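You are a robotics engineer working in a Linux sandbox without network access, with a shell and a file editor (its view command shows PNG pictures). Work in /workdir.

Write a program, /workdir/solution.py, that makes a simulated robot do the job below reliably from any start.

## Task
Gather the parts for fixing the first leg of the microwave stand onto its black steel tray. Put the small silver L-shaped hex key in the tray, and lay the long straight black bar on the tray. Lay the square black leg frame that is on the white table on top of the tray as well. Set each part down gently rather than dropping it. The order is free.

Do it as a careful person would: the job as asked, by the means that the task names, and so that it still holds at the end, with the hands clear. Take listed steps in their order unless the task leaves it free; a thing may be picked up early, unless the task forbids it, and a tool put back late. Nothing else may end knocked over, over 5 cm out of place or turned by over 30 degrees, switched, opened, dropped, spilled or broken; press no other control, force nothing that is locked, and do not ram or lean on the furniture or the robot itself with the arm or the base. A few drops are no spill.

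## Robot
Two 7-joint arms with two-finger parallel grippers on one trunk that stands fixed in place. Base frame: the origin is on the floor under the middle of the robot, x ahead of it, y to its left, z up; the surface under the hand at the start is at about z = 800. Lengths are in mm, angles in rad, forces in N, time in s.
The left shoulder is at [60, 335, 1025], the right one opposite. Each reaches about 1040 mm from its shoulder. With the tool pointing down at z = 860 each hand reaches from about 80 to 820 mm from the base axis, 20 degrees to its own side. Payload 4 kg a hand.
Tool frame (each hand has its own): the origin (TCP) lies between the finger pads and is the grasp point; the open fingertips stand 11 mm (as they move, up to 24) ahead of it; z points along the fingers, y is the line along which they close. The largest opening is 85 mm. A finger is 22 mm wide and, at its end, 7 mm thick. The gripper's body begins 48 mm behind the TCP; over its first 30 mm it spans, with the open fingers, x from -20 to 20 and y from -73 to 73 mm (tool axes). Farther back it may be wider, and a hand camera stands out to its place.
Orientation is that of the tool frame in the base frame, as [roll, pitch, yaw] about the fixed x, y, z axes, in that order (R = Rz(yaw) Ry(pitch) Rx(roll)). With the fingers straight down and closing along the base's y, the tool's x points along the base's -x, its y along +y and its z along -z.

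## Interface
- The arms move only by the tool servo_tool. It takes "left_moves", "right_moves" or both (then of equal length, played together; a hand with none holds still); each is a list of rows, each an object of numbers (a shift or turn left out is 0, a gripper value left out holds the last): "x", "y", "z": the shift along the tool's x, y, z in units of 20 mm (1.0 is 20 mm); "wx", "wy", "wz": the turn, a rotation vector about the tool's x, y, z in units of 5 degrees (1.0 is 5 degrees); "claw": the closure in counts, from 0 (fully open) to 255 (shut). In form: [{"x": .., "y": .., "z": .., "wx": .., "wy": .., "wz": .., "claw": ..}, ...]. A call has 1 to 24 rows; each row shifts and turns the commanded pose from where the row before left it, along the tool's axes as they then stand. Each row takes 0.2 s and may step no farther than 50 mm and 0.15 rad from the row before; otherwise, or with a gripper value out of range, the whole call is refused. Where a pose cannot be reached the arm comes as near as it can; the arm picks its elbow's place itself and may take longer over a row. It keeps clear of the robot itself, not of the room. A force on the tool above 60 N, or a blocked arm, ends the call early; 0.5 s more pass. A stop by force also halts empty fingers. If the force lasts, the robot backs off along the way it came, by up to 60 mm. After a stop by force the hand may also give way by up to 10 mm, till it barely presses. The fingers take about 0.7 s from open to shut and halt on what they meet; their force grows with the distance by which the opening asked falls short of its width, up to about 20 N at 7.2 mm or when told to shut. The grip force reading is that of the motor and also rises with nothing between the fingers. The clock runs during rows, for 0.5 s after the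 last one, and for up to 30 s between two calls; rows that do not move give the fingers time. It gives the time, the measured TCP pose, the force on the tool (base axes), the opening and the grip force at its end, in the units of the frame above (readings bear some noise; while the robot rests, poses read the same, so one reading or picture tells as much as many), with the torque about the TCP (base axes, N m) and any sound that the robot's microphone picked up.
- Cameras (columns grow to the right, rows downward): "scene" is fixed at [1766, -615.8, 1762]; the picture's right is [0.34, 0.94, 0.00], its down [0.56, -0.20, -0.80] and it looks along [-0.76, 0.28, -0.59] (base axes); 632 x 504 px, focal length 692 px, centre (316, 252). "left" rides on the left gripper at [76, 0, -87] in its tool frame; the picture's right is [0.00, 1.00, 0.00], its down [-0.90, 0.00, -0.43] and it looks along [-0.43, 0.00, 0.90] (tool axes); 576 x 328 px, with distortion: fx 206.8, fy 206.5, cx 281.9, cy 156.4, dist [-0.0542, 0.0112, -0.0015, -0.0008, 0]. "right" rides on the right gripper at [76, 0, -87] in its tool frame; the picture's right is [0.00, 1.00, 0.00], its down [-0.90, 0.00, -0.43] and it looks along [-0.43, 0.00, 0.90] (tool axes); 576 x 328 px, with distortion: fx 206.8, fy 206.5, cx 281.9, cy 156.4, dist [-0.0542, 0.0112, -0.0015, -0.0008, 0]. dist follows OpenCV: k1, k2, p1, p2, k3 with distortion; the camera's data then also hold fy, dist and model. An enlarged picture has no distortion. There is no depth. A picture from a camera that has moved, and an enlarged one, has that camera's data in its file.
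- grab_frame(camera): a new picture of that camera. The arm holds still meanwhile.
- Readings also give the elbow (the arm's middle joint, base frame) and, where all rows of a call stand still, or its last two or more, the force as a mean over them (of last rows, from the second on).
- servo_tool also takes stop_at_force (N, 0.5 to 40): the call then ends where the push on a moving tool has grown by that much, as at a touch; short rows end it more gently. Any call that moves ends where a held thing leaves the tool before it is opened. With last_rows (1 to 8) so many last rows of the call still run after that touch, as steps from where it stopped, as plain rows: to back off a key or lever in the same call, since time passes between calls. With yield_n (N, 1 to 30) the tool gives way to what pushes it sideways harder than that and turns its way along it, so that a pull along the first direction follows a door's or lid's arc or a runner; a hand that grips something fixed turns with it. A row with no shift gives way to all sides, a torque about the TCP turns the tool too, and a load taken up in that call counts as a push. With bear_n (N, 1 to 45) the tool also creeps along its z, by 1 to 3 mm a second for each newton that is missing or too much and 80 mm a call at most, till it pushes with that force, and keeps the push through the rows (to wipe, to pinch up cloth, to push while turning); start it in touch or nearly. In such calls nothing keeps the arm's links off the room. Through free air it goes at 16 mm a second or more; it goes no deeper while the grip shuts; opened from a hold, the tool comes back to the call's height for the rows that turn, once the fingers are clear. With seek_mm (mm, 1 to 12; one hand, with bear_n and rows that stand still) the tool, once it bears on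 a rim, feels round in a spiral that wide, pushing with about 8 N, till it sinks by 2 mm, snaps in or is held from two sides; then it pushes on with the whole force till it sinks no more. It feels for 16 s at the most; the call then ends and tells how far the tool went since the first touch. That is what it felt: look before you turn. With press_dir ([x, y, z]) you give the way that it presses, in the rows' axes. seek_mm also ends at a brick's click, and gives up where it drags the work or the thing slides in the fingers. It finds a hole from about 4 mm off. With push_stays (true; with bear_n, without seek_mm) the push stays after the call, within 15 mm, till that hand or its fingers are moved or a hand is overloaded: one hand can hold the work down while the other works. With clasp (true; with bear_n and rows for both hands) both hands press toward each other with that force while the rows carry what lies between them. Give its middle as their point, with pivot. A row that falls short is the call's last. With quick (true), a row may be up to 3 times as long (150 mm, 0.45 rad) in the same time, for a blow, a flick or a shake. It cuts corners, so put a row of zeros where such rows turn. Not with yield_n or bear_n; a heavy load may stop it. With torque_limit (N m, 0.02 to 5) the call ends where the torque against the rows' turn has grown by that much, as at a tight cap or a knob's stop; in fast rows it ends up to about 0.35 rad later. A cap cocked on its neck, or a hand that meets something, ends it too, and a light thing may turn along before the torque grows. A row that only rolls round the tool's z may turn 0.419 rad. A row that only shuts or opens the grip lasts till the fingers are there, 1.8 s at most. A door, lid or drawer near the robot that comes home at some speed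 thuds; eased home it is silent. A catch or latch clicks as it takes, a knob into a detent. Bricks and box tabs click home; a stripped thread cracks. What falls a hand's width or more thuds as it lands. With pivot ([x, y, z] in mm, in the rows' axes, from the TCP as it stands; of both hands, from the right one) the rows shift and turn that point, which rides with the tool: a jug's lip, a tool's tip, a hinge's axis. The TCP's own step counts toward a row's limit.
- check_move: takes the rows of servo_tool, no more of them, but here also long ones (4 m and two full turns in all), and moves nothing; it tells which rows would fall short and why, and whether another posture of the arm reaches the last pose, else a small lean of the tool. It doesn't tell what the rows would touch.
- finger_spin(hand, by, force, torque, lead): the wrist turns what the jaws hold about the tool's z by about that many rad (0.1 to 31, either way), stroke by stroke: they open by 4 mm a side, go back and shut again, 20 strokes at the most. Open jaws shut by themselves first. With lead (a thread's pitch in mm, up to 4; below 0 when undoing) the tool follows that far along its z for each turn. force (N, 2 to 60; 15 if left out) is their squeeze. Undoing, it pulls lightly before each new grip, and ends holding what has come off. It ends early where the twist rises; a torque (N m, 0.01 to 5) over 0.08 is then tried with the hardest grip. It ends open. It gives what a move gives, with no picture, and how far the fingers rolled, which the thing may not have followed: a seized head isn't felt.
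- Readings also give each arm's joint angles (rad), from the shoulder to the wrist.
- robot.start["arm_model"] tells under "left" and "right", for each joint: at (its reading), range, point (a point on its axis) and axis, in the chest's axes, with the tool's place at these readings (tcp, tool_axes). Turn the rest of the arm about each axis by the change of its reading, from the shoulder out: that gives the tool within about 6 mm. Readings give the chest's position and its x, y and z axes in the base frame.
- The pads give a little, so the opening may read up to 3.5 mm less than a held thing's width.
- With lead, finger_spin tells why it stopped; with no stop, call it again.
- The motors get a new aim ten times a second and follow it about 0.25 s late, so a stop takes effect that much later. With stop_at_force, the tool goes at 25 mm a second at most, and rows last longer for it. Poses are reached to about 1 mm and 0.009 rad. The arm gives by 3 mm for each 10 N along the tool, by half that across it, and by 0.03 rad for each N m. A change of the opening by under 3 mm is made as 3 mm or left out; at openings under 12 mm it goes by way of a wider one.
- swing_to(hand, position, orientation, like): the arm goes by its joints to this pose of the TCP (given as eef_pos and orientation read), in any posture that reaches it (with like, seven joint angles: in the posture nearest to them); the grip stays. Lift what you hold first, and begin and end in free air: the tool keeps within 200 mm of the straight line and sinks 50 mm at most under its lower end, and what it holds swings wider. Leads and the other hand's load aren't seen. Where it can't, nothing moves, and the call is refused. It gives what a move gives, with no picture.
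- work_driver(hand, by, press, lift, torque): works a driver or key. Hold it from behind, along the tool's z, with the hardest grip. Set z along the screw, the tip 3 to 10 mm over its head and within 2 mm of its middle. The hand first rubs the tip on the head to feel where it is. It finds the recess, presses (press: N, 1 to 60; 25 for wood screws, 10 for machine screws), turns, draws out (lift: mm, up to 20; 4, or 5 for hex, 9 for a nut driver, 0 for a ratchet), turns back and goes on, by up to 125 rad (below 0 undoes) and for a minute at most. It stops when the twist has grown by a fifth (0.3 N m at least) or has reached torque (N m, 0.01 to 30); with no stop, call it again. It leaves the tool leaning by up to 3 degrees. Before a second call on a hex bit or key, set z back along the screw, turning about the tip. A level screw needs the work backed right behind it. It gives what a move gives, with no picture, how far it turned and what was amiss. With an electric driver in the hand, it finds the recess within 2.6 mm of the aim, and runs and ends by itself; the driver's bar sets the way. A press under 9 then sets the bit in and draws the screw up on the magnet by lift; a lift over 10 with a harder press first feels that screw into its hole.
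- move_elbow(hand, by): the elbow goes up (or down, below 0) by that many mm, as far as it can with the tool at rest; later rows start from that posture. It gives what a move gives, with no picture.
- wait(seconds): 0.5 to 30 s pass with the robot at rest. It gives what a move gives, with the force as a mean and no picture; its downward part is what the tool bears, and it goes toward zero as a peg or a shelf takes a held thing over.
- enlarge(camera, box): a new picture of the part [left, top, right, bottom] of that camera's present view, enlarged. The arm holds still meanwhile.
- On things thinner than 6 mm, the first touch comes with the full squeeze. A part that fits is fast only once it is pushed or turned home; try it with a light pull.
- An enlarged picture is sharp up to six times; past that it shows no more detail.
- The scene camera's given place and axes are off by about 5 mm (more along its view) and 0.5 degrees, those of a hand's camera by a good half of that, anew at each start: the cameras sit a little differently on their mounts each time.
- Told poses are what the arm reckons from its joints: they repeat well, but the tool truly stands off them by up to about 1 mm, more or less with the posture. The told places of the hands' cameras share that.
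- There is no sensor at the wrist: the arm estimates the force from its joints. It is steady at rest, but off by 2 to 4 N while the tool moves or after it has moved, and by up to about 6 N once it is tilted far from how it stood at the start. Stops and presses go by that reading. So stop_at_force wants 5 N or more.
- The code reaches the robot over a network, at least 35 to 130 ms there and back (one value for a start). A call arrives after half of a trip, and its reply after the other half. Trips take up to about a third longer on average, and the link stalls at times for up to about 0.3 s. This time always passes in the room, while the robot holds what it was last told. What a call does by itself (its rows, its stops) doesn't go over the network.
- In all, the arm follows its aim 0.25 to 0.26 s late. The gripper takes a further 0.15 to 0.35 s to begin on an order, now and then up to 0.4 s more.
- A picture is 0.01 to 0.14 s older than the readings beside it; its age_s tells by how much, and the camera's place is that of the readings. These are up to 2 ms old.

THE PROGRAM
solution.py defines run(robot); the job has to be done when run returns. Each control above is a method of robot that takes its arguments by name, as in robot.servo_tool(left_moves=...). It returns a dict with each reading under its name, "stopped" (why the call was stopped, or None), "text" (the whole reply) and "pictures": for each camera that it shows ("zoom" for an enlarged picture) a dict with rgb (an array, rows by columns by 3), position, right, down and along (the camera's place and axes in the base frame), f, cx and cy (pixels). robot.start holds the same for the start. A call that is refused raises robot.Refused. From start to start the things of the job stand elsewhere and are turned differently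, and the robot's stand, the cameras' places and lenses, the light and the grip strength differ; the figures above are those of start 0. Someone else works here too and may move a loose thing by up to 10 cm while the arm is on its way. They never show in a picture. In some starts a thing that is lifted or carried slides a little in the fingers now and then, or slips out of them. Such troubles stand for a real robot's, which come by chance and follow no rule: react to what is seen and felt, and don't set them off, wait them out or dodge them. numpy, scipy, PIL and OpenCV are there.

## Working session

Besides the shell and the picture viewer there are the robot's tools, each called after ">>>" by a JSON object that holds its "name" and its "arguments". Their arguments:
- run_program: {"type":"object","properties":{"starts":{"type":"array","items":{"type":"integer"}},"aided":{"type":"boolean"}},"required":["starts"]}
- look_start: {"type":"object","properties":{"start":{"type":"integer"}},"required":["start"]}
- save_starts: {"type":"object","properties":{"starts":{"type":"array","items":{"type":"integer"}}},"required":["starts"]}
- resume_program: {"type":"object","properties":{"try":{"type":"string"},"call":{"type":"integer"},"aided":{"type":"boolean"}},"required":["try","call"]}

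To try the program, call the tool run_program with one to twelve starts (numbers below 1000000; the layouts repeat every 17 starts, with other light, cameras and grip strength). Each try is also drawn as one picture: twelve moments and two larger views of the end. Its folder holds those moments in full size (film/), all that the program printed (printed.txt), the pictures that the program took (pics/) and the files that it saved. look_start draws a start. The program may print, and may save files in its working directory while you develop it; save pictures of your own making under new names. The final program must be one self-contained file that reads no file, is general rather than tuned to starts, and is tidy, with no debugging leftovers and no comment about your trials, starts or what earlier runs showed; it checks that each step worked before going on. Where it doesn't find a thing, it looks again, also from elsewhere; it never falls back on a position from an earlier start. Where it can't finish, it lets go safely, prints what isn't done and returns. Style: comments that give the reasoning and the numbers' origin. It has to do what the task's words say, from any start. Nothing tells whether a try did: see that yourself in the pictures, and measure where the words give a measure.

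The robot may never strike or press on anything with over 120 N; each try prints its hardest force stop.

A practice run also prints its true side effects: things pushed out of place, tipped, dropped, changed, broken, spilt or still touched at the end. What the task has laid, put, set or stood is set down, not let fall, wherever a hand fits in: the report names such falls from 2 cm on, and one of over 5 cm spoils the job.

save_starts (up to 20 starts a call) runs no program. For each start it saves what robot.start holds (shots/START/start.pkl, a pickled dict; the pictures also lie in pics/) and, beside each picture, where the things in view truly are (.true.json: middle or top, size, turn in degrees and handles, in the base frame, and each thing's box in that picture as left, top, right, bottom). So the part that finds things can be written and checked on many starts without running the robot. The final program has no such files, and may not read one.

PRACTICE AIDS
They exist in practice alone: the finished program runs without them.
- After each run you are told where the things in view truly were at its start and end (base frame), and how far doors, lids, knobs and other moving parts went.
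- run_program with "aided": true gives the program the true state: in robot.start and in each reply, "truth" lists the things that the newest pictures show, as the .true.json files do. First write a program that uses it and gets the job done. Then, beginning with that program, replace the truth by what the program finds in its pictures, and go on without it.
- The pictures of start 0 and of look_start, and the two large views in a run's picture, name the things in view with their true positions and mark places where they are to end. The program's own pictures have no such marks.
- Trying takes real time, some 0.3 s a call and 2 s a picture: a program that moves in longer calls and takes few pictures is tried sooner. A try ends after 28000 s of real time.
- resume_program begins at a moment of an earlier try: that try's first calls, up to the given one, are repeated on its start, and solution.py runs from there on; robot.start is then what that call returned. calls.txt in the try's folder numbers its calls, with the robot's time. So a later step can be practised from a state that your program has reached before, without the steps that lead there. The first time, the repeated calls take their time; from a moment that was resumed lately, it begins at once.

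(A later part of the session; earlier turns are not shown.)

```bash
cd /workdir/dev && ls -la && cat build.sh && wc -l p*.py && cat p1_geometry.py
```

```text
total 196
drwxr-xr-x 3 agent agent  4096 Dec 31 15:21 .
drwxr-xr-x 9 agent agent  4096 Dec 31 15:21 ..
-rwxr-xr-x 1 agent agent   476 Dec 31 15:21 build.sh
-rw-r--r-- 1 agent agent 58520 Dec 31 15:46 clean.py
-rw-r--r-- 1 agent agent   721 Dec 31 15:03 crop.py
-rw-r--r-- 1 agent agent  3030 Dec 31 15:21 devtools.py
-rw-r--r-- 1 agent agent  1885 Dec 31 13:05 lib0.py
-rw-r--r-- 1 agent agent   325 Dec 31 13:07 mont.py
drwxr-xr-x 2 agent agent  4096 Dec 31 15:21 old
-rw-r--r-- 1 agent agent  9414 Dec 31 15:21 p1_geometry.py
-rw-r--r-- 1 agent agent 17782 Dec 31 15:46 p2_vision.py
-rw-r--r-- 1 agent agent 14427 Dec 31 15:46 p3_planning.py
-rw-r--r-- 1 agent agent  5898 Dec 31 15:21 p4_arms.py
-rw-r--r-- 1 agent agent 10996 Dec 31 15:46 p5_job.py
-rw-r--r-- 1 agent agent  2012 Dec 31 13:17 plan_test.py
-rw-r--r-- 1 agent agent   357 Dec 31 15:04 replay.sh
-rw-r--r-- 1 agent agent   598 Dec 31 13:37 showlook.py
-rw-r--r-- 1 agent agent  1001 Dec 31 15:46 t_blob.py
-rw-r--r-- 1 agent agent   711 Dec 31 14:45 t_cache.py
-rw-r--r-- 1 agent agent   745 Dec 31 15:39 t_key.py
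-rw-r--r-- 1 agent agent  2204 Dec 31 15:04 t_replay.py
-rw-r--r-- 1 agent agent   941 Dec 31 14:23 t_start.py
-rw-r--r-- 1 agent agent  1733 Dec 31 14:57 vlib.py
#!/bin/bash
# usage: build.sh [dev]
cd /workdir/dev
python3 - "$@" <<'PY'
import sys
parts=['p1_geometry.py','p2_vision.py','p3_planning.py','p4_arms.py','p5_job.py']
s='\n\n\n'.join(open(p).read().strip('\n') for p in parts)+'\n'
open('/workdir/dev/clean.py','w').write(s)
for extra in sys.argv[1:]: s+=open('devtools.py' if extra=='dev' else extra).read()
open('/workdir/solution.py','w').write(s)
PY
python3 -m py_compile /workdir/solution.py && wc -l /workdir/solution.py
  215 p1_geometry.py
  325 p2_vision.py
  259 p3_planning.py
  127 p4_arms.py
  228 p5_job.py
   32 plan_test.py
 1186 total
"""Gather the hex key, the brace bar and the leg frame onto the steel tray.

The key goes in first and the bar after it, along a diagonal (it is as long as the tray, so
it fits no other way).  The frame is as wide as the tray, so it is laid across the rim last.
At 9 N it twists out of level in one gripper, so both hands carry it.  A part that lies too
far off to be lifted at its balance point is first drawn nearer.

Things are found by fitting their known shapes to edges in the pictures.  Each part is looked
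at again before the fingers shut and after it is let go, and is taken again if it is not in
its place.  Poses are 4 x 4 matrices in the base frame; lengths are in mm, angles in rad.
"""
from dataclasses import dataclass
from itertools import islice, product

import cv2
import numpy as np
from scipy import ndimage
from scipy.optimize import linprog
from scipy.spatial import cKDTree
from scipy.spatial.transform import Rotation

DEG = np.pi / 180
TABLE = 800.0
HANDS = ("left", "right")
SIDE = {"left": 1, "right": -1}


# ---------------------------------------------------------------------------- poses

def wrap(angle):
    return (angle + np.pi) % (2 * np.pi) - np.pi


def planar(x, y, yaw, z=0.0):
    """Level pose, or an array of them."""
    x, y, yaw, z = np.broadcast_arrays(x, y, yaw, z)
    pose = np.zeros(x.shape + (4, 4))
    pose[..., 0, 0] = pose[..., 1, 1] = np.cos(yaw)
    pose[..., 1, 0], pose[..., 0, 1] = np.sin(yaw), -np.sin(yaw)
    pose[..., 0, 3], pose[..., 1, 3], pose[..., 2, 3] = x, y, z
    pose[..., 2, 2] = pose[..., 3, 3] = 1
    return pose


def turned(rotvec, about=(0, 0, 0)):
    """Pose that turns by a rotation vector about a point."""
    pose = np.eye(4)
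    pose[:3, :3] = Rotation.from_rotvec(rotvec).as_matrix()
    pose[:3, 3] = np.asarray(about) - pose[:3, :3] @ about
    return pose


def raised(pose, by):
    return planar(0, 0, 0, by) @ pose


def yaw_of(pose):
    return np.arctan2(pose[..., 1, 0], pose[..., 0, 0])


def levelled(pose, z):
    return planar(pose[..., 0, 3], pose[..., 1, 3], yaw_of(pose), z)


def apply(pose, points):
    """Points (n, 3) carried by a pose, or by each of an array of poses."""
    return points @ np.swapaxes(pose[..., :3, :3], -1, -2) + pose[..., None, :3, 3]


def between(start, end, shares, turn=None):
    """Poses on the straight way from start to end; `turn` is the turn about the vertical."""
    if turn is None:
        turn = wrap(yaw_of(end) - yaw_of(start))
    shares = np.asarray(shares, float)
    rest = Rotation.from_matrix((planar(0, 0, turn) @ start)[:3, :3].T @ end[:3, :3]).as_rotvec()
    poses = planar(0, 0, turn * shares) @ start
    poses[:, :3, :3] = poses[:, :3, :3] @ Rotation.from_rotvec(np.outer(shares, rest)).as_matrix()
    poses[:, :3, 3] = start[:3, 3] + np.outer(shares, end[:3, 3] - start[:3, 3])
    return poses


def unit(vectors):
    return vectors / np.linalg.norm(vectors, axis=-1, keepdims=True)


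def line(a, b, step):
    """Points from a to b, at most `step` apart."""
    return np.linspace(a, b, int(np.ceil(np.linalg.norm(np.subtract(b, a)) / step)) + 1)


# ---------------------------------------------------------------------------- the things

TRAY, KEY, BAR, FRAME = "tray", "hex key", "bar", "leg frame"
RIM, SHEET = 22.0, 2.0  # the tray's height, and the thickness of its floor and walls
CLUTTER_HEIGHT = 16.0   # the loose screws lie this high


class Thing:
    """Boxes (x0, x1, y0, y1) of one height; the pose is that of the middle of the underside.

    A thing that looks different as it lies one way or another has several aspects.
    """

    def __init__(self, name, height, *aspects):
        self.name, self.height = name, height
        self.pose, self.found = None, False
        self.aspects = [np.array(boxes, float) for boxes in aspects]
        self.reshape(self.aspects[0])

    def reshape(self, boxes):
        self.boxes = boxes
        self.corners = [np.array([[x0, y0, 0], [x1, y0, 0], [x1, y1, 0], [x0, y1, 0]])
                        for x0, x1, y0, y1 in boxes]
        self.outline = np.vstack([line(c[i - 1], c[i], 4) for c in self.corners for i in range(4)])
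        # A member is the long centre line of a box.
        self.members = [((c[0] + c[3]) / 2, (c[1] + c[2]) / 2) if x1 - x0 > y1 - y0 else
                        ((c[0] + c[1]) / 2, (c[3] + c[2]) / 2)
                        for c, (x0, x1, y0, y1) in zip(self.corners, boxes)]
        self.spine = np.vstack([line(a, b, 3) for a, b in self.members])
        self.balance = self.spine.mean(axis=0)
        self.radius = np.linalg.norm(self.outline, axis=1).max()

    def sides(self, length):
        """The outer contour in pieces of about this length: middles, spans, outward normals."""
        ends = [line(c[i - 1], c[i], length) for c in self.corners for i in range(4)]
        middles = np.vstack([(e[1:] + e[:-1]) / 2 for e in ends])
        spans = np.vstack([np.diff(e, axis=0) for e in ends])
        normals = unit(np.cross(spans, [0, 0, 1]))
        free = self.outside(middles + normals, np.eye(4)) > 0
        return middles[free], spans[free], normals[free]

    def outside(self, points, pose=None):
        """How far points lie outside the thing as seen from above (below 0: inside)."""
        local = apply(np.linalg.inv(levelled(self.pose if pose is None else pose, 0)), points)
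        x, y = local[..., :1], local[..., 1:2]
        x0, x1, y0, y1 = self.boxes.T
        return np.maximum(np.maximum(x0 - x, x - x1), np.maximum(y0 - y, y - y1)).min(axis=-1)

    def shift(self, a, b):
        """The farthest that any point of the thing goes sideways between two poses."""
        return np.linalg.norm((apply(a, self.outline) - apply(b, self.outline))[:, :2], axis=1).max()


class World:
    """The things of the job, with their measures, and where they are believed to be."""

    def __init__(self):
        self.tray = Thing(TRAY, RIM, [(-255, 255, -200, 200)])
        # The key's short arm points to either side, or else up or down.
        long_arm = (-42.5, 42.5, -2.75, 2.75)
        self.key = Thing(KEY, 5, [long_arm, (37, 42.5, 2.75, 30.25)], [long_arm, (37, 42.5, -30.25, -2.75)],
                         [long_arm])
        self.bar = Thing(BAR, 19, [(-255, 255, -9.5, 9.5)])
        # Two legs along y, joined by a top rail and by a lower rail that leaves two feet.
        self.frame = Thing(FRAME, 19, [(-200, -181, -200, 200), (181, 200, -200, 200),
                                       (-181, 181, 178.5, 197.5), (-181, 181, -144.5, -125.5)])
        self.parts = (self.key, self.bar, self.frame)
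        self.stack = [self.tray, *self.parts]     # a later thing may lie on an earlier one
        self.clutter = np.zeros((0, 3))           # points on the small things that are to be left alone
        self.misses = []                          # tool poses at which a grip has failed

    def put_on_top(self, thing):
        self.stack.remove(thing)
        self.stack.append(thing)

    def others(self, thing):
        return [other for other in self.stack if other is not thing and other.pose is not None]

    def covered(self, thing):
        return any(other.found and other.outside(apply(thing.pose, thing.spine)).min() < 0
                   for other in self.stack[self.stack.index(thing) + 1:])

    def in_place(self, part):
        """Whether the part was last seen within the tray's walls or, the frame, level on its rim."""
        if not (part.found and self.tray.found):
            return False
        outline = apply(part.pose, part.outline)
        if part is self.frame:
            centred = np.linalg.norm(part.pose[:2, 3] - self.tray.pose[:2, 3]) < 50
            return centred and outline[:, 2].min() > TABLE + RIM - 4
        return self.tray.outside(outline).max() < -2 * SHEET

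    def hurdles(self, thing):
        """Points along the top edges of everything else."""
        return np.vstack([self.clutter] + [apply(raised(other.pose, other.height), other.outline)
                                           for other in self.others(thing)])

    def ground(self, thing, points):
        """Height of what the thing would come down on at these points."""
        height = np.full(len(points), TABLE)
        for other in self.stack[:self.stack.index(thing)]:
            pose = other.pose
            if pose is None:
                continue
            outside = other.outside(points)
            if other is self.tray:
                top = TABLE + np.where(outside > -2 * SHEET, RIM, SHEET)
            else:
                top = pose[2, 3] + other.height - (points[:, :2] - pose[:2, 3]) @ pose[:2, 2] / pose[2, 2]
            height = np.where(outside <= 0, np.maximum(height, top), height)
        return height

    def rest(self, thing, pose):
        """How a thing settles there: its balance point as low as its supports allow."""
        pose = levelled(pose, 0)
        ground = self.ground(thing, apply(pose, thing.spine))
        if np.ptp(ground) == 0:
            return raised(pose, ground[0])
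        free = (None, None)
        height, slope_x, slope_y = linprog(
            [1, *thing.balance[:2]], -np.c_[np.ones(len(ground)), thing.spine[:, :2]], -ground,
            bounds=[free, free, (0, 0) if len(thing.boxes) == 1 else free]).x
        return raised(pose, height) @ turned([0, -np.arctan(slope_x), 0]) @ turned([np.arctan(slope_y), 0, 0])
```

```bash
cd /workdir/dev && cat p2_vision.py
```

```text
# ---------------------------------------------------------------------------- pictures

CAMERAS = ("scene",) + HANDS
# How far each camera may sit off its told place (3 shifts) and axes (3 turns).
MOUNT_ERROR = np.array([[5, 5, 9] + [0.5 * DEG] * 3] + 2 * [[2, 2, 3] + [0.3 * DEG] * 3]).ravel()
# The arm, from its model: shoulder to elbow, elbow to wrist, wrist to TCP.
UPPER_ARM, FOREARM, HAND_LENGTH = 421.0, 314.0, 309.5
SHOULDER = {hand: np.array([60.0, 335.0 * SIDE[hand], 1025.0]) for hand in HANDS}
TIP, FINGER_WIDTH, FINGER_THICKNESS = 24.0, 22.0, 7.0
# Brightness is taken as a logarithm, so that black on black shows; the offset tames the grain.
BLACK_LEVEL = 12.0
BRIGHT = np.log(85 + BLACK_LEVEL)   # the dimmest table is lighter, the tray's floor darker
# A square of table that takes in everything the arms could get hold of.
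WORKSPACE, WORKSPACE_REACH = planar(650, 0, 0, TABLE), 850.0
NEARBY = 130.0      # someone may move a thing by 100 mm, and it may have been placed 30 mm wrong


def tool_pose(readings, hand):
    pose = np.eye(4)
    pose[:3, :3] = Rotation.from_euler("xyz", readings[hand + "_orientation"]).as_matrix()
    pose[:3, 3] = readings[hand + "_eef_pos"]
    return pose


def block(*ranges):
    return np.array(list(product(*ranges)), float)


def robot_solids(readings, camera):
    """Convex lumps (as their corner points) that enclose both arms, to mask them in pictures."""
    ball = unit(np.delete(block(*[(-1, 0, 1)] * 3), 13, axis=0))
    solids = []
    for hand in HANDS:
        tool, half = tool_pose(readings, hand), readings[hand + "_finger_gap"] / 2
        tip = TIP - 13 * (half / 42.5) ** 3
        pad = block((-13, 13), (half - 2, half + 14), (tip - 40, tip + 2))
        links = np.vstack([block((-17, 17), (half - 1, half + 30), (tip - 38,)),
                           block((-21, 21), (min(half, 12), 76), (-62, -90))])
        lumps = [lump * [1, side, 1] for lump in (pad, links) for side in (1, -1)]
        lumps.append(block((-22, 22), (-45, 45), (-110, -52)))
        if hand != camera:
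            lumps.append(block((0, 100), (-28, 28), (-125, -70)))
            joints = [*apply(tool, np.array([[0, 0, -105], [0, 0, -HAND_LENGTH]])),
                      readings[hand + "_elbow"], SHOULDER[hand]]
            solids += [np.vstack([a + 56 * ball, b + 56 * ball]) for a, b in zip(joints, joints[1:])]
        solids += [apply(tool, lump) for lump in lumps]
    return solids


def thing_solids(thing, margin):
    """Lumps that enclose a thing; of the tray only the walls, as parts show on its floor."""
    ends = thing.corners
    if thing.name == TRAY:
        ends = [ends[0][[i - 1, i]] for i in range(4)]
    pad = block((-margin, margin), (-margin, margin), (0, thing.height))
    return [apply(thing.pose, (points[:, None] + pad).reshape(-1, 3)) for points in ends]


class View:
    """A picture without distortion, its camera, and where the robot covers it."""

    def __init__(self, camera, picture, readings, mounts):
        self.lens = np.array([[picture["f"], 0, picture["cx"] - 0.5],
                              [0, picture.get("fy", picture["f"]), picture["cy"] - 0.5], [0, 0, 1]])
        grey = np.asarray(picture["rgb"], np.float32).mean(axis=2)
        if "dist" in picture:
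            grey = cv2.undistort(grey, self.lens, np.asarray(picture["dist"], float))
        self.shade = np.log(cv2.GaussianBlur(grey, (0, 0), 0.7) + BLACK_LEVEL)
        self.told = np.eye(4)
        self.told[:3] = np.transpose([picture[key] for key in ("right", "down", "along", "position")])
        self.columns = slice(6 * CAMERAS.index(camera), 6 * CAMERAS.index(camera) + 6)
        self.mounts = mounts
        self.robot = self.cover(robot_solids(readings, camera))

    def camera(self, mounts=None):
        error = (self.mounts if mounts is None else mounts)[self.columns]
        return self.told @ planar(error[0], error[1], 0, error[2]) @ turned(error[3:])

    def project(self, points, mounts=None):
        """Pixels of points; those behind the camera end up far outside the picture."""
        rays = apply(np.linalg.inv(self.camera(mounts)), points)
        rays[..., 2] = np.maximum(rays[..., 2], 5)
        return (rays / rays[..., 2:]) @ self.lens[:2].T

    def pixel_size(self, points):
        return np.linalg.norm(points - self.told[:3, 3], axis=-1) / self.lens[0, 0]

    def cover(self, solids):
        mask = np.zeros(self.shade.shape, np.uint8)
        for points in solids:
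            if ((points - self.told[:3, 3]) @ self.told[:3, 2]).max() > 5:
                cv2.fillConvexPoly(mask, cv2.convexHull(self.project(points).astype(np.int32)), 1)
        return mask

    def hidden(self, things, margin=5):
        return self.robot | self.cover([solid for thing in things for solid in thing_solids(thing, margin)])

    def top_view(self, plane, half, cell, hidden):
        """The picture laid onto a plane (rows along its y), and where that is really seen."""
        steps = np.arange(-half, half + 1) * cell
        x, y = np.meshgrid(steps, steps)
        pixels = self.project(apply(plane, np.dstack([x, y, 0 * x])))
        blur = max(0.4 * cell / self.pixel_size(plane[:3, 3]), 0.3)
        return sample(cv2.GaussianBlur(self.shade, (0, 0), blur), pixels), sample(1.0 - hidden, pixels) > 0.99


def sample(image, pixels):
    return ndimage.map_coordinates(image, [pixels[..., 1], pixels[..., 0]], order=1)


def clear(contrast, halfway):
    """0 for no step in brightness, 1 for an unmistakable one."""
    return contrast**2 / (contrast**2 + halfway**2)


def edge_heights(thing):
    """Heights of the edges that outline a thing; the key's hexagon is narrower at top and foot."""
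    return (1.4, 3.6) if thing.name == KEY else (0, thing.height)


def search(thing, view, hidden, around, reach, turn):
    """Rough poses within `reach` and `turn` of a pose where the thing's contour matches edges."""
    cell = (1.3 if thing.name == KEY else 3.0) * (1.6 if reach > 300 else 1)
    size = int(thing.radius / cell) + 2
    half = size + int(reach / cell)
    steps = np.arange(-half, half + 1) * cell
    eye = apply(np.linalg.inv(around), view.told[None, :3, 3])[0]
    to_eye = (eye[0] - steps) + 1j * (eye[1] - steps[:, None])

    # Edges as complex numbers: `lines` of either polarity (so with a doubled angle), and
    # `rises` from dark to bright.  The side toward the camera is outlined by its lower edge.
    lines = rises = 0
    for height, facing in zip(edge_heights(thing), (1, -1)):
        shade, seen = view.top_view(around @ planar(0, 0, 0, height), half, cell, hidden)
        if thing.name == KEY:
            # Keep only thin lines, whether dark on the table or light on the tray.
            shade = 2 * BRIGHT - abs(shade - cv2.medianBlur(np.uint8(40 * shade + 0.5), 17) / 40)
        along_y, along_x = np.gradient(shade)
        step = 2 * (along_x + 1j * along_y) * ndimage.binary_erosion(seen)
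        direction = step / (abs(step) + 1e-9)
        lines = lines + clear(abs(step), 0.2) * direction**2 / 2
        outlines = (facing * (direction * to_eye.conj()).real > 0) & (ndimage.maximum_filter(shade, 5) > BRIGHT)
        rises = rises + clear(abs(step), 0.25 if thing.name == KEY else 0.6) * direction * outlines
    edges = cv2.GaussianBlur(np.float32(np.dstack([lines.real, lines.imag, rises.real, rises.imag])), (0, 0), 1.1)

    middles, _, normals = thing.sides(cell)
    found = []
    for yaw in np.linspace(-turn, turn, int(turn * size / 1.3) + 1):
        points = apply(planar(0, 0, yaw), middles) / cell + size
        out = (normals[:, 0] + 1j * normals[:, 1]) * np.exp(1j * yaw)
        template = np.zeros((2 * size + 1, 2 * size + 1, 4), np.float32)
        np.add.at(template, tuple(np.rint(points[:, 1::-1]).astype(int).T),
                  np.transpose([(out**2).real, (out**2).imag, out.real, out.imag]))
        _, score, _, (column, row) = cv2.minMaxLoc(cv2.matchTemplate(edges, template, cv2.TM_CCORR))
        found.append((score, steps[column + size], steps[row + size], yaw))
    poses = []
    for score, *place in sorted(found, reverse=True):
        pose = around @ planar(*place)
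        if score > 0 and len(poses) < 3 and all(thing.shift(pose, other) > reach / 6 for other in poses):
            poses.append(pose)
    return poses


class Contour:
    """The steps in brightness across each visible piece of a thing's edges in one view."""

    def __init__(self, thing, pose, view, hidden, tray, mounts, width):
        camera = view.camera(mounts)
        middles, spans, normals = thing.sides(min(thing.radius / 4, 30))
        length = np.linalg.norm(spans, axis=1).sum()
        # Every side shows its upper edge.  One that faces the camera is outlined by its lower
        # edge, and the upper one is a mere crease.
        facing = ((apply(np.linalg.inv(pose), camera[None, :3, 3]) - middles) * normals).sum(axis=1) > 0
        pieces = np.r_[np.arange(len(middles)), np.flatnonzero(facing)]
        upper = np.arange(len(pieces)) < len(middles)
        low, high = edge_heights(thing)
        points = apply(pose, np.c_[middles[pieces, :2], np.where(upper, high, low)])
        spans, normals = spans[pieces] @ pose[:3, :3].T, normals[pieces] @ pose[:3, :3].T
        rays = points - camera[:3, 3]
        across = unit(np.cross(spans, rays))
        across *= np.sign((across * normals).sum(axis=1, keepdims=True))

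        self.offsets = np.linspace(-width, width, 25)
        pixel = view.pixel_size(points)
        lag = np.maximum(1.3 * pixel, max(width / 12, 0.8))
        shifts = self.offsets[:, None] + np.multiply.outer(lag, [-1, 1])[:, None]
        strips = points[:, None] + np.linspace(-0.4, 0.4, 7)[:, None] * spans[:, None]
        # Axes: piece, offset, inside or outside, place along the piece.
        pixels = view.project(strips[:, None, None] + shifts[..., None, None] * across[:, None, None, None], mounts)
        shade = sample(view.shade, pixels).mean(axis=3)
        free = sample(1.0 - hidden, pixels).min(axis=(2, 3)) > 0.99

        far_side = view.project(strips - (1.5 * thing.height + 4) * across[:, None], mounts)
        far_shade = (sample(view.shade, far_side) * sample(1.0 - hidden, far_side)).mean(axis=1)
        on_bright = np.maximum(shade[:, -1, 1], far_shade) > BRIGHT
        if thing is not tray and tray.pose is not None:
            # A picture that holds little else is exposed for the tray, which then looks bright.
            on_bright &= tray.outside(points + rays * (TABLE - points[:, 2:]) / rays[:, 2:]) > 0
        seen = free[:, 8:17].all(axis=1) & ~(upper & facing[pieces] & on_bright)

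        # On the table a thing is the darker side of its edge; on the tray it can be either.
        rise = (shade[..., 1] - shade[..., 0]) * free
        self.steps = np.where(on_bright[:, None], np.maximum(rise, 0), abs(rise))[seen]
        self.on_bright = on_bright[seen]
        self.shares = np.linalg.norm(spans[seen], axis=1) / length
        self.noise = np.hypot(0.8, pixel[seen])
        # What shifts an edge across itself: the thing's x, y and yaw, and the camera's mount.
        slopes = np.zeros((len(points), len(mounts)))
        slopes[:, view.columns] = -np.c_[across @ camera[:3, :3], np.cross(rays, across) @ camera[:3, :3]]
        self.slopes = np.c_[across[:, :2], np.cross(points - pose[:3, 3], across)[:, 2], slopes][seen]

    def score(self, halfway):
        """The sum over the pieces of +1 for a clear edge, down to -1 for one plainly missing."""
        step = self.steps[:, 6:19].max(axis=1)
        return self.shares @ np.where(self.on_bright, 2 * clear(step, halfway) - 1, 1.4 * clear(step, 0.14) - 0.4)


@dataclass
class Fit:
    pose: np.ndarray
    boxes: np.ndarray
    mounts: np.ndarray
    covariance: np.ndarray
    seen: np.ndarray    # for each view, the share of the contour that is in sight
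    scores: np.ndarray  # and the evidence along it

    def support(self):
        """Evidence in the best view, 1 at most; glare or a hand can spoil the others."""
        return (self.scores / np.maximum(self.seen, 0.5)).max()


def fit(thing, pose, views, masks, world, mounts, covariance, widths):
    """Draw the thing's pose, and with it the cameras' mounts, onto the edges in all views."""
    damping = np.diag(np.r_[1 / np.array([30, 30, 0.3]) ** 2, np.zeros(len(mounts))])
    prior = damping / 1000
    prior[3:, 3:] = np.linalg.inv(covariance)
    known, information = mounts, prior
    for width in widths:
        pose = world.rest(thing, pose)
        contours = [Contour(thing, pose, view, mask, world.tray, mounts, width) for view, mask in zip(views, masks)]
        slopes, steps, noise = (np.concatenate([getattr(c, name) for c in contours])
                                for name in ("slopes", "steps", "noise"))
        offsets, change = contours[0].offsets, np.zeros(len(prior))
        # Each piece is drawn to the steps near it, through a window that narrows.
        for window in width * np.array([0.8, 0.5, 0.35, 0.25]):
            miss = offsets - (slopes @ change)[:, None]
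            pull = steps**2 * np.exp(-0.5 * (miss / np.maximum(window, noise)[:, None]) ** 2)
            target = pull @ offsets / (pull.sum(axis=1) + 1e-12)
            weight = clear(np.sqrt(pull.max(axis=1)), 0.25) / (4 * noise**2)
            information = prior + slopes.T * weight @ slopes
            change = np.linalg.solve(information + damping,
                                     slopes.T @ (weight * target) + prior[:, 3:] @ (known - mounts))
        pose = planar(*pose[:2, 3] + change[:2], yaw_of(pose) + change[2])
        mounts = mounts + change[3:]
    pose = world.rest(thing, pose)
    contours = [Contour(thing, pose, view, mask, world.tray, mounts, widths[-1]) for view, mask in zip(views, masks)]
    halfway = 0.12 if thing.name == KEY else 0.35
    return Fit(pose, thing.boxes, mounts, np.linalg.inv(information)[3:, 3:],
               np.array([c.shares.sum() for c in contours]), np.array([c.score(halfway) for c in contours]))


class Finder:
    """Finds things in views, and learns how the cameras really sit from where they agree."""

    def __init__(self, world):
        self.world = world
        self.mounts = np.zeros(len(MOUNT_ERROR))
        self.covariance = np.diag(MOUNT_ERROR**2)

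    def find(self, thing, views, around=None, reach=0, turn=np.pi):
        """Update a thing's pose: near the expected one, or within `reach` and `turn` of `around`."""
        best = self._best_fit(thing, views, around, reach, turn)
        # The wider the search, the likelier is a chance likeness.
        if best is None or best.support() < (0.45 if reach > NEARBY else 0.3):
            return False
        thing.reshape(best.boxes)
        thing.pose = best.pose
        if thing.name == KEY:
            # The pads are taller than the rim: from the surface they also catch a key that leans.
            thing.pose = levelled(best.pose, apply(best.pose, thing.spine)[:, 2].min())
        # Only two clear views of something flat on the table say anything sure about the cameras.
        if (best.scores > 0.6 * np.maximum(best.seen, 0.15)).sum() > 1 and best.pose[2, 3] == TABLE:
            self.mounts[:] = best.mounts
            self.covariance = best.covariance + np.diag((0.1 * MOUNT_ERROR) ** 2)
        return True

    def _best_fit(self, thing, views, around, reach, turn):
        masks = [view.hidden(self.world.others(thing)) for view in views]
        widths = (6, 3, 2) if thing.name == KEY else (14, 7, 4) if reach == NEARBY else (36, 18, 9, 4)
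        expected, fits = thing.boxes, []
        for boxes in thing.aspects:
            thing.reshape(boxes)
            starts = [] if thing.pose is None else [thing.pose]
            starts += [pose for view, mask in zip(views, masks) if reach
                       for pose in search(thing, view, mask, around, reach, turn)]
            fits += [fit(thing, pose, views, masks, self.world, self.mounts, self.covariance, widths)
                     for pose in starts]
        thing.reshape(expected)
        return max(fits, key=lambda found: self._merit(thing, found), default=None)

    def _merit(self, thing, found):
        """A fit's score, less what speaks against it."""
        tray, doubt = self.world.tray, 0
        if thing.pose is not None:
            # Black on black the bar's ends hardly show: a mere tie leaves a thing where it was.
            doubt += min(thing.shift(thing.pose, found.pose) / 400, 0.12)
        if len(found.boxes) < len(thing.aspects[0]):
            # Only at the tray's wall can the key's short arm stand up or hang down.
            long_arm = apply(found.pose, line(*thing.members[0], 5))
            doubt += 0.3 if abs(tray.outside(long_arm)).min() < 25 else 1
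        bend = found.mounts - self.mounts
        return found.scores.sum() - doubt * found.seen.sum() - 0.01 * bend @ np.linalg.solve(self.covariance, bend)


def small_things(view, known):
    """Points round the small dark things on the table, such as screws, that are not among the known."""
    cell = 3.0
    half = int(WORKSPACE_REACH / cell)
    shade, seen = view.top_view(raised(WORKSPACE, 4), half, cell, view.hidden(known, margin=12))
    # The table as it would look with gaps of up to 45 mm filled, but without its glare.
    table = np.minimum(ndimage.grey_closing(shade, 15), np.median(shade[seen]) + 0.1)
    # What is narrower than 3 cells is a strip of shadow beside one of the parts.
    spots = ndimage.binary_opening(seen & (table > BRIGHT) & (table - shade > 0.25), np.ones((3, 3)))
    rows, columns = np.nonzero(spots & ~ndimage.binary_erosion(spots))
    return apply(raised(WORKSPACE, CLUTTER_HEIGHT), np.c_[columns - half, rows - half, 0 * rows] * cell)
```

```bash
cd /workdir/dev && cat p3_planning.py p4_arms.py
```

```text
# ---------------------------------------------------------------------------- planning

HOVER = 55.0        # this far over a grip the fingers clear the part, also one that leans
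OVER_RIM = 16.0     # a carried part clears the rim by this: room to sag, yet little to fall
TOW_LIFT = 55.0     # one side lifted by this brings nearly half of a part above the rim
OUT_OF_REACH = 50.0  # a cost above that of any workable plan


@dataclass
class Plan:
    """One handling of a part: the tool poses on it (in its own frame) and where it is to go."""
    grips: dict
    opening: float
    goal: np.ndarray
    hinge: np.ndarray = None    # for a part that is drawn along: how it is tipped meanwhile

    def tools(self, pose):
        return {hand: pose @ grip for hand, grip in self.grips.items()}


def bearing(hand, tool):
    """Wrist place from the shoulder, its direction, and the tool's turn from that direction."""
    wrist = tool[..., :3, 3] - HAND_LENGTH * tool[..., :3, 2] - SHOULDER[hand]
    azimuth = np.arctan2(wrist[..., 1], wrist[..., 0])
    return wrist, azimuth, wrap(yaw_of(tool) - azimuth)


def strain(hand, tool):
    """Cost of tool poses with the elbow up: 0 at ease, 1 near a joint's end, inf past it."""
    wrist, azimuth, roll = bearing(hand, tool)
    span = np.linalg.norm(wrist, axis=-1)
    out = np.hypot(wrist[..., 0], wrist[..., 1])
    at_wrist = np.arccos(np.clip((FOREARM**2 + span**2 - UPPER_ARM**2) / (2 * FOREARM * span), -1, 1))
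    ahead = tool[..., 0, 2] * np.cos(azimuth) + tool[..., 1, 2] * np.sin(azimuth)
    bend = np.arctan2(wrist[..., 2], out) - at_wrist - np.arctan2(tool[..., 2, 2], ahead)
    # Room left before: a straight arm (735), a folded one (243), the shoulder's own axis,
    # the wrist's full bend (2.04), a straight wrist, and the end of its roll (3.05).
    room = np.stack([(728 - span) / 45, (span - 252) / 50, (out - 170) / 60,
                     (1.92 - bend) / 0.2, (bend - 0.2) / 0.2, (2.4 - abs(roll)) / 0.8])
    cost = (np.clip(1 - room, 0, 1) ** 2).sum(axis=0)
    return np.where(room.min(axis=0) < 0, np.inf, cost)


def grip_strain(hand, tool):
    return strain(hand, tool) + strain(hand, raised(tool, HOVER))


def grip_places(part, step):
    """Level frames on a part's members, x along the member, where a finger has room."""
    ends = np.vstack(part.members)
    room = FINGER_WIDTH / 2 + part.height * (0.5 if part.name == KEY else 1.5)
    places = []
    for a, b in part.members:
        along = (b - a) / np.linalg.norm(b - a)
        count = int(np.linalg.norm(b - a) / 2 // step)
        for point in (a + b) / 2 + np.outer(np.arange(-count, count + 1) * step, along):
            if np.linalg.norm(ends - point, axis=1).min() >= room:
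                places.append(planar(*point[:2], np.arctan2(along[1], along[0])))
    return np.array(places)


def grip_styles(part, opening, leans=(0,)):
    """Tool poses in a grip place's frame, and their costs.

    Tilting along a member keeps the pads flat on its sides and adds reach.  Leaning across
    it adds reach too, but holds only well enough to draw the part over the table.  The key
    is widest 2.5 mm above the table, where upright fingers have only their very edge; a
    tilted pad gets its corner farther round it.
    """
    tilts, best_tilt, clearance = ((24, -24, 36), 30, 0) if part.name == KEY else ((0, 12, -12, 24, -24, 36), 0, 2.5)
    tools, costs = [], []
    for flip, tilt, lean in product((0, np.pi), tilts, leans):
        # The lowest corner of the open fingers keeps the clearance from the surface.
        height = (clearance + FINGER_WIDTH / 2 * np.sin(abs(tilt) * DEG)
                  + (opening + FINGER_THICKNESS) / 2 * np.sin(abs(lean) * DEG))
        aside = np.sign(tilt) * 8 if part.name == KEY else (part.height / 2 - height) * np.tan(tilt * DEG)
        tools.append(planar(0, 0, flip, height) @ planar(aside, 0, 0) @ turned([lean * DEG, 0, 0])
                     @ turned([0, -tilt * DEG, 0]) @ turned([np.pi, 0, 0]) @ planar(0, 0, 0, -TIP))
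        costs.append(((abs(tilt) - best_tilt) / 30) ** 2 + (lean / 12) ** 2)
    return np.array(tools), np.array(costs)


def crowding(world, part, tools, opening):
    """Cost of fingers coming down close to other things (inf on one), or as they did in vain before."""
    across = np.array([opening / 6, opening / 2, opening / 2 + FINGER_THICKNESS])
    marks = block(np.array([-1, 0, 1]) * FINGER_WIDTH / 2, np.r_[across, -across], (TIP, TIP - RIM))
    tips = apply(tools, marks)
    hurdles = world.hurdles(part)
    distance, nearest = cKDTree(hurdles[:, :2]).query(tips[..., :2])
    room = np.where(hurdles[nearest, 2] > tips[..., 2] - 6, distance, np.inf).min(axis=-1)
    misses = sum(np.linalg.norm(tips - apply(miss, marks), axis=-1).max(axis=-1) < 15 for miss in world.misses)
    return np.where(room < 4, np.inf, 2 * np.clip(1 - room / 16, 0, 1) + 2 * misses)


def goals(world, part):
    """Poses in which a part may end, and their costs."""
    if part.name == KEY:
        # In the gaps between the diagonals, one of which the bar will take.
        spots = [(x, y, yaw, 0.3 * bool(x)) for x, y in ((0, 110), (0, -110), (145, 0), (-145, 0))
                 for yaw in range(0, 360, 15)]
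    elif part.name == BAR:
        # At 35 degrees both ends are about 40 mm from all walls.
        spots = [(0, 0, yaw, 0) for yaw in (35, 145, 215, 325)]
    else:
        # Square to the tray the frame would slip in at one side.  Turned a little, two
        # corners reach over the long rims and it lies level on four points.  With its legs
        # across the tray, the closed part (27 mm off its middle) is centred and turned more.
        spots = [(0, 0, base + side * turn, (turn - 12) / 20)
                 for base in (90, 270) for side in (1, -1) for turn in (12, 22, 32)]
        spots += [(27 * np.sin(yaw * DEG), -27 * np.cos(yaw * DEG), yaw, 1.0) for yaw in (27, 153, 207, 333)]
    x, y, yaw, costs = np.array(spots, float).T
    poses = world.tray.pose @ planar(x, y, yaw * DEG, RIM if part.name == FRAME else SHEET)
    hurdles = world.hurdles(part)
    hurdles = hurdles[hurdles[:, 2] > poses[0, 2, 3] + 2]
    if len(hurdles):
        room = cKDTree(hurdles[:, :2]).query(apply(poses, part.outline)[..., :2])[0].min(axis=1)
        costs = costs + 5 * np.clip(1 - room / 20, 0, 1)
    return poses, costs


def holds(part, places):
    """Balanced ways to hold a part: ({hand: index of a grip place}, cost)."""
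    arms = places[:, :2, 3] - part.balance[:2]
    if part.name != FRAME:
        offsets = np.linalg.norm(arms, axis=1)
        return [({hand: i}, (offset / 25) ** 2) for hand in HANDS
                for i, offset in enumerate(offsets) if offset < (40 if part.name == KEY else 10)]
    # Two places on opposite members, with the balance point on the line between them.
    found = []
    for i, j in product(range(len(places)), repeat=2):
        span = arms[j] - arms[i]
        parallel = abs(places[i, :2, 0] @ places[j, :2, 0]) > 0.9
        if parallel and abs(span @ places[i, :2, 1]) > 100:
            miss = abs(arms[i, 0] * span[1] - arms[i, 1] * span[0]) / np.linalg.norm(span)
            if miss < 8:
                found.append(({"left": i, "right": j}, (miss / 20) ** 2))
    return found


class Planner:
    """Ways to get one part onto the tray from where it lies, best first."""

    def __init__(self, world, part, opening):
        self.world, self.part, self.opening = world, part, opening
        self.pose = part.pose
        self.places = grip_places(part, 7 if part.name == KEY else 22)
        self.holds = holds(part, self.places)
        styles, self.style_costs = grip_styles(part, opening)
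        self.grips = self.places[:, None] @ styles
        self.goals, self.goal_costs = goals(world, part)

    def _hand_costs(self, hand, place, poses, crowded):
        tools = poses[:, None] @ self.grips[place]
        costs = grip_strain(hand, tools)
        return costs + crowding(self.world, self.part, tools, self.opening) if crowded else costs

    def _carry_costs(self, starts, crowded):
        """For each hold: its cost [start, goal] and each hand's best style [start, goal]."""
        turn = abs(wrap(yaw_of(self.goals) - yaw_of(starts)[:, None]))
        common = self.goal_costs + np.where(turn > 105 * DEG, np.inf, 0.3 * turn**2)
        best = {}
        for hold, hold_cost in self.holds:
            for hand, place in hold.items():
                if (hand, place) not in best:
                    # At the goal the fingers only open, so crowding there is not fatal.
                    ends = self.goals[:, None] @ self.grips[place]
                    at_goal = (grip_strain(hand, ends) + self.style_costs
                               + np.minimum(crowding(self.world, self.part, ends, self.opening), 2) / 4)
                    costs = self._hand_costs(hand, place, starts, crowded)[:, None] + at_goal
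                    best[hand, place] = costs.min(axis=2), costs.argmin(axis=2)
            total = common + hold_cost + sum(best[item][0] for item in hold.items())
            if len(hold) == 2:
                # The left hand stays well to the left of the right one, so the arms never cross.
                span = self.places[hold["left"], :3, 3] - self.places[hold["right"], :3, 3]
                apart = np.minimum((starts[:, 1, :3] @ span)[:, None], self.goals[:, 1, :3] @ span)
                total = np.where(apart < 260, np.inf, total)
            yield hold, total, {hand: best[hand, place][1] for hand, place in hold.items()}

    def carries(self, start):
        """Plans that lift the part and take it straight to its place."""
        plans = []
        for hold, total, styles in self._carry_costs(start[None], crowded=True):
            for goal in np.flatnonzero(np.isfinite(total[0])):
                grips = {hand: self.grips[place, styles[hand][0, goal]] for hand, place in hold.items()}
                plans.append((total[0, goal], Plan(grips, self.opening, self.goals[goal])))
        return [plan for _, plan in sorted(plans, key=lambda entry: entry[0])]

    def _hinge(self, place, lift):
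        """Tip the part about its far edge till the gripped side is `lift` above the table."""
        out = place[:3, 1 if self.part.name == FRAME else 0]
        out = out * np.copysign(1, (place[:3, 3] - self.part.balance) @ out)
        reach = self.part.outline @ out
        return turned(np.cross(out, [0, 0, 1]) * lift / np.ptp(reach), about=out * reach.min())

    def _draw_grips(self):
        """The few best one-handed grips at each place: (cost, hand, place, grip)."""
        styles, style_costs = grip_styles(self.part, self.opening, leans=(0, 12, -12, 22, -22))
        grips = self.places[:, None] @ styles
        common = style_costs + crowding(self.world, self.part, self.pose @ grips, self.opening)
        for hand in HANDS:
            costs = common + grip_strain(hand, self.pose @ grips)
            for place, row in enumerate(costs):
                for style in np.argsort(row)[:3]:
                    if np.isfinite(row[style]):
                        yield row[style], hand, self.places[place], grips[place, style]

    def draws(self):
        """Plans that draw the part over the table to where it can be lifted, or toward there."""
        part, start = self.part, levelled(self.pose, TABLE)
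        grips = list(self._draw_grips())
        if part.name == KEY or not grips:
            return
        # One gripper can steer the light bar, but the frame only follows a straight pull.
        steps = np.arange(-450, 451, 25)
        turns = np.array([0] if part.name == FRAME else [0, 20, -20, 40, -40]) * DEG
        dx, dy, turn = np.array([m for m in product(steps, steps, turns) if 40 < np.hypot(*m[:2]) <= 450]).T
        ends = planar(start[0, 3] + dx, start[1, 3] + dy, yaw_of(start) + turn, TABLE)
        length = np.hypot(dx, dy)

        hurdles = cKDTree(self.world.hurdles(part)[:, :2])
        body = part.spine[::4]
        wanted = part.height / 2 + 22
        room_now = hurdles.query(apply(start, body)[:, :2])[0]
        room_then = hurdles.query(apply(ends, body)[..., :2], distance_upper_bound=self.opening)[0]
        on_table = (room_then.min(axis=1) >= self.opening) & (self.pose[2, 3] < TABLE + 1)

        afterwards = np.full(len(ends), np.inf)
        for _, total, _ in self._carry_costs(ends, crowded=False):
            afterwards = np.minimum(afterwards, total.min(axis=1))
        way_left = np.linalg.norm(ends[:, :2, 3] - self.world.tray.pose[:2, 3], axis=1)
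        end_costs = (np.minimum(1.5 * afterwards, OUT_OF_REACH + way_left / 20)
                     + length / 300 + turn**2 + np.where(on_table, 0, 1.5))
        # The table is only known to reach as near to the robot as the tray does.
        end_costs[ends[:, 0, 3] < min(self.world.tray.pose[0, 3], start[0, 3])] = np.inf

        costs = np.empty((len(ends), len(grips)))
        for index, (cost, hand, place, grip) in enumerate(grips):
            arm = start[:2, :2] @ (place[:2, 3] - part.balance[:2])
            # Friction on the frame is about 3 N; 0.5 N m about the vertical pries the jaws apart.
            lever = abs(arm[0] * dy - arm[1] * dx) / length * (part.name == FRAME)
            pushed = (arm[0] * dx + arm[1] * dy < 0) * (part.name == FRAME)
            costs[:, index] = (cost + end_costs + grip_strain(hand, raised(ends, 20) @ grip) + pushed
                               + np.where(lever > 120, np.inf, (lever / 90) ** 2))
        choices = [(costs[end, index], end, index) for end, row in enumerate(np.argsort(costs, axis=1)[:, :3])
                   for index in row if np.isfinite(costs[end, index])]

        for _, end, index in sorted(choices):
            _, hand, place, grip = grips[index]
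            hinge = self._hinge(place, 3 if on_table[end] else TOW_LIFT)
            low = apply(hinge, body)[:, 2] < RIM + 5
            sweep = between(start, ends[end], np.linspace(0, 1, int(length[end] / 15) + 2))
            room = hurdles.query(apply(sweep, body[low])[..., :2], distance_upper_bound=wanted)[0]
            if room.min() < max(min(wanted, room_now[low].min() - 2), part.height / 2):
                continue
            goal = self.world.rest(part, ends[end])
            if np.isinf(afterwards[end]) or self.carries(goal):
                yield Plan({hand: grip}, self.opening, goal, hinge)


# ---------------------------------------------------------------------------- the arms

ROW_MM, ROW_ANGLE, MAX_ROWS = 20.0, 5 * DEG, 24     # servo_tool's units and limit
FREE, LOADED, CLOSE, TOUCH = (40, 0.13), (12, 0.04), (5, 0.03), (1.6, 0.02)  # mm and rad a row
PARK_HEIGHT = 280.0     # about as high over the table as the hands start
TOUCH_FORCE = 7.0       # above the 2 to 4 N by which the force reading wanders


def rows_along(start, poses):
    """servo_tool rows that lead from `start` through `poses`."""
    rows = []
    for pose in poses:
        step = np.linalg.inv(start) @ pose
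        values = np.r_[step[:3, 3] / ROW_MM, Rotation.from_matrix(step[:3, :3]).as_rotvec() / ROW_ANGLE]
        rows.append(dict(zip(("x", "y", "z", "wx", "wy", "wz"), map(float, values))))
        start = pose
    return rows


def wrist_turn(hand, start, end):
    """Turn about the vertical between two tool poses, the way round that the wrist allows."""
    return sum(bearing(hand, end)[1:]) - sum(bearing(hand, start)[1:])


def row_count(start, end, speed, turn=0.0):
    angle = Rotation.from_matrix((planar(0, 0, turn) @ start)[:3, :3].T @ end[:3, :3]).magnitude()
    distance = np.linalg.norm(end[:3, 3] - start[:3, 3])
    return int(max(distance / speed[0], (abs(turn) + angle) / speed[1])) + 1


def lookout(hand, tool, height):
    """The tool pose `height` higher, drawn toward the shoulder as far as reach demands."""
    azimuth = bearing(hand, tool)[1]
    back = np.arange(0, 500, 10)
    poses = planar(-back * np.cos(azimuth), -back * np.sin(azimuth), 0, height) @ tool
    return poses[np.argmin(strain(hand, poses) + back / 40)]


class Arms:
    """Moves the hands to poses and keeps the newest readings."""

    def __init__(self, robot):
        self.robot, self.state = robot, robot.start
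        # Rows count from the commanded pose, which the measured one only approximates.
        self.aim = {hand: self.tool(hand) for hand in HANDS}
        self.parked = set()

    def tool(self, hand):
        return tool_pose(self.state, hand)

    def gap(self, hand):
        return self.state[hand + "_finger_gap"]

    def _servo(self, rows, **options):
        self.state = self.robot.servo_tool(**{hand + "_moves": rows[hand] for hand in rows}, **options)

    def follow(self, paths, **options):
        """Lead the hands through equally long lists of poses; False if they did not get there."""
        self.parked -= set(paths)
        for first in range(0, len(next(iter(paths.values()))), MAX_ROWS):
            pieces = {hand: path[first:first + MAX_ROWS] for hand, path in paths.items()}
            self._servo({hand: rows_along(self.aim[hand], piece) for hand, piece in pieces.items()}, **options)
            short = False
            for hand, piece in pieces.items():
                missed = np.linalg.norm(self.tool(hand)[:3, 3] - piece[-1][:3, 3]) > 8
                lost_aim = self.state["stopped"] or missed or hand + " hand out of reach" in self.state["text"]
                self.aim[hand] = self.tool(hand) if lost_aim else piece[-1]
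                short |= missed
            if self.state["stopped"] or short:
                return False
        return True

    def _paths(self, starts, ends, speed):
        turns = {hand: wrist_turn(hand, starts[hand], ends[hand]) for hand in ends}
        count = max(row_count(starts[hand], ends[hand], speed, turns[hand]) for hand in ends)
        shares = np.arange(1, count + 1) / count
        return {hand: between(starts[hand], ends[hand], shares, turns[hand]) for hand in ends}

    def go(self, ends, speed, **options):
        return self.follow(self._paths(self.aim, ends, speed), **options)

    def can_go(self, stations):
        """Whether the robot's own check passes the hands through these stations."""
        at, rows = self.aim, {hand: [] for hand in stations[0]}
        for ends in stations:
            for hand, path in self._paths(at, ends, (200, 0.8)).items():
                rows[hand] += rows_along(at[hand], path)
            at = ends
        try:
            reply = self.robot.check_move(**{hand + "_moves": rows[hand][:MAX_ROWS] for hand in rows})
        except self.robot.Refused:
            return False
        return "would fall short" not in reply["text"]

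    def rise(self, hands, by):
        if hands:
            self.go({hand: raised(self.aim[hand], by) for hand in hands}, LOADED)

    def set_fingers(self, hands, opening):
        """Open or shut; 0 to 255 counts span 85 to 0 mm.  Still rows cover the gripper's delay."""
        count = round(255 * (1 - opening / 85))
        self._servo({hand: [{"claw": count}, {}, {}, {}] for hand in hands})

    def hover(self, hand, place):
        """High over a place, or as near to it as the arm reaches, with the camera on the far side."""
        away = place - SHOULDER[hand][:2]
        down = planar(*place, np.arctan2(away[1], away[0]), TABLE) @ turned([np.pi, 0, 0])
        self.go({hand: lookout(hand, down, PARK_HEIGHT)}, FREE)

    def park(self, hand):
        """Beside the work and out of the scene camera's way, elbow up, wrist in mid-range."""
        if hand in self.parked:
            return
        # A swing may sink by 50 mm, so it begins well above the things on the table.
        low = TABLE + 150 - self.tool(hand)[2, 3]
        if low > 0:
            self.go({hand: lookout(hand, self.aim[hand], low)}, FREE)
        place = [300, 560 * SIDE[hand]]
        try:
            self.state = self.robot.swing_to(hand=hand, position=place + [TABLE + PARK_HEIGHT],
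                                             orientation=[np.pi, 0, 0.7 * SIDE[hand]],
                                             like=[-0.75, 0.1, 0, 1.7, 0, 1.3, 0])
            self.aim[hand] = self.tool(hand)
        except self.robot.Refused:
            self.hover(hand, np.array(place))
        self.parked.add(hand)
```

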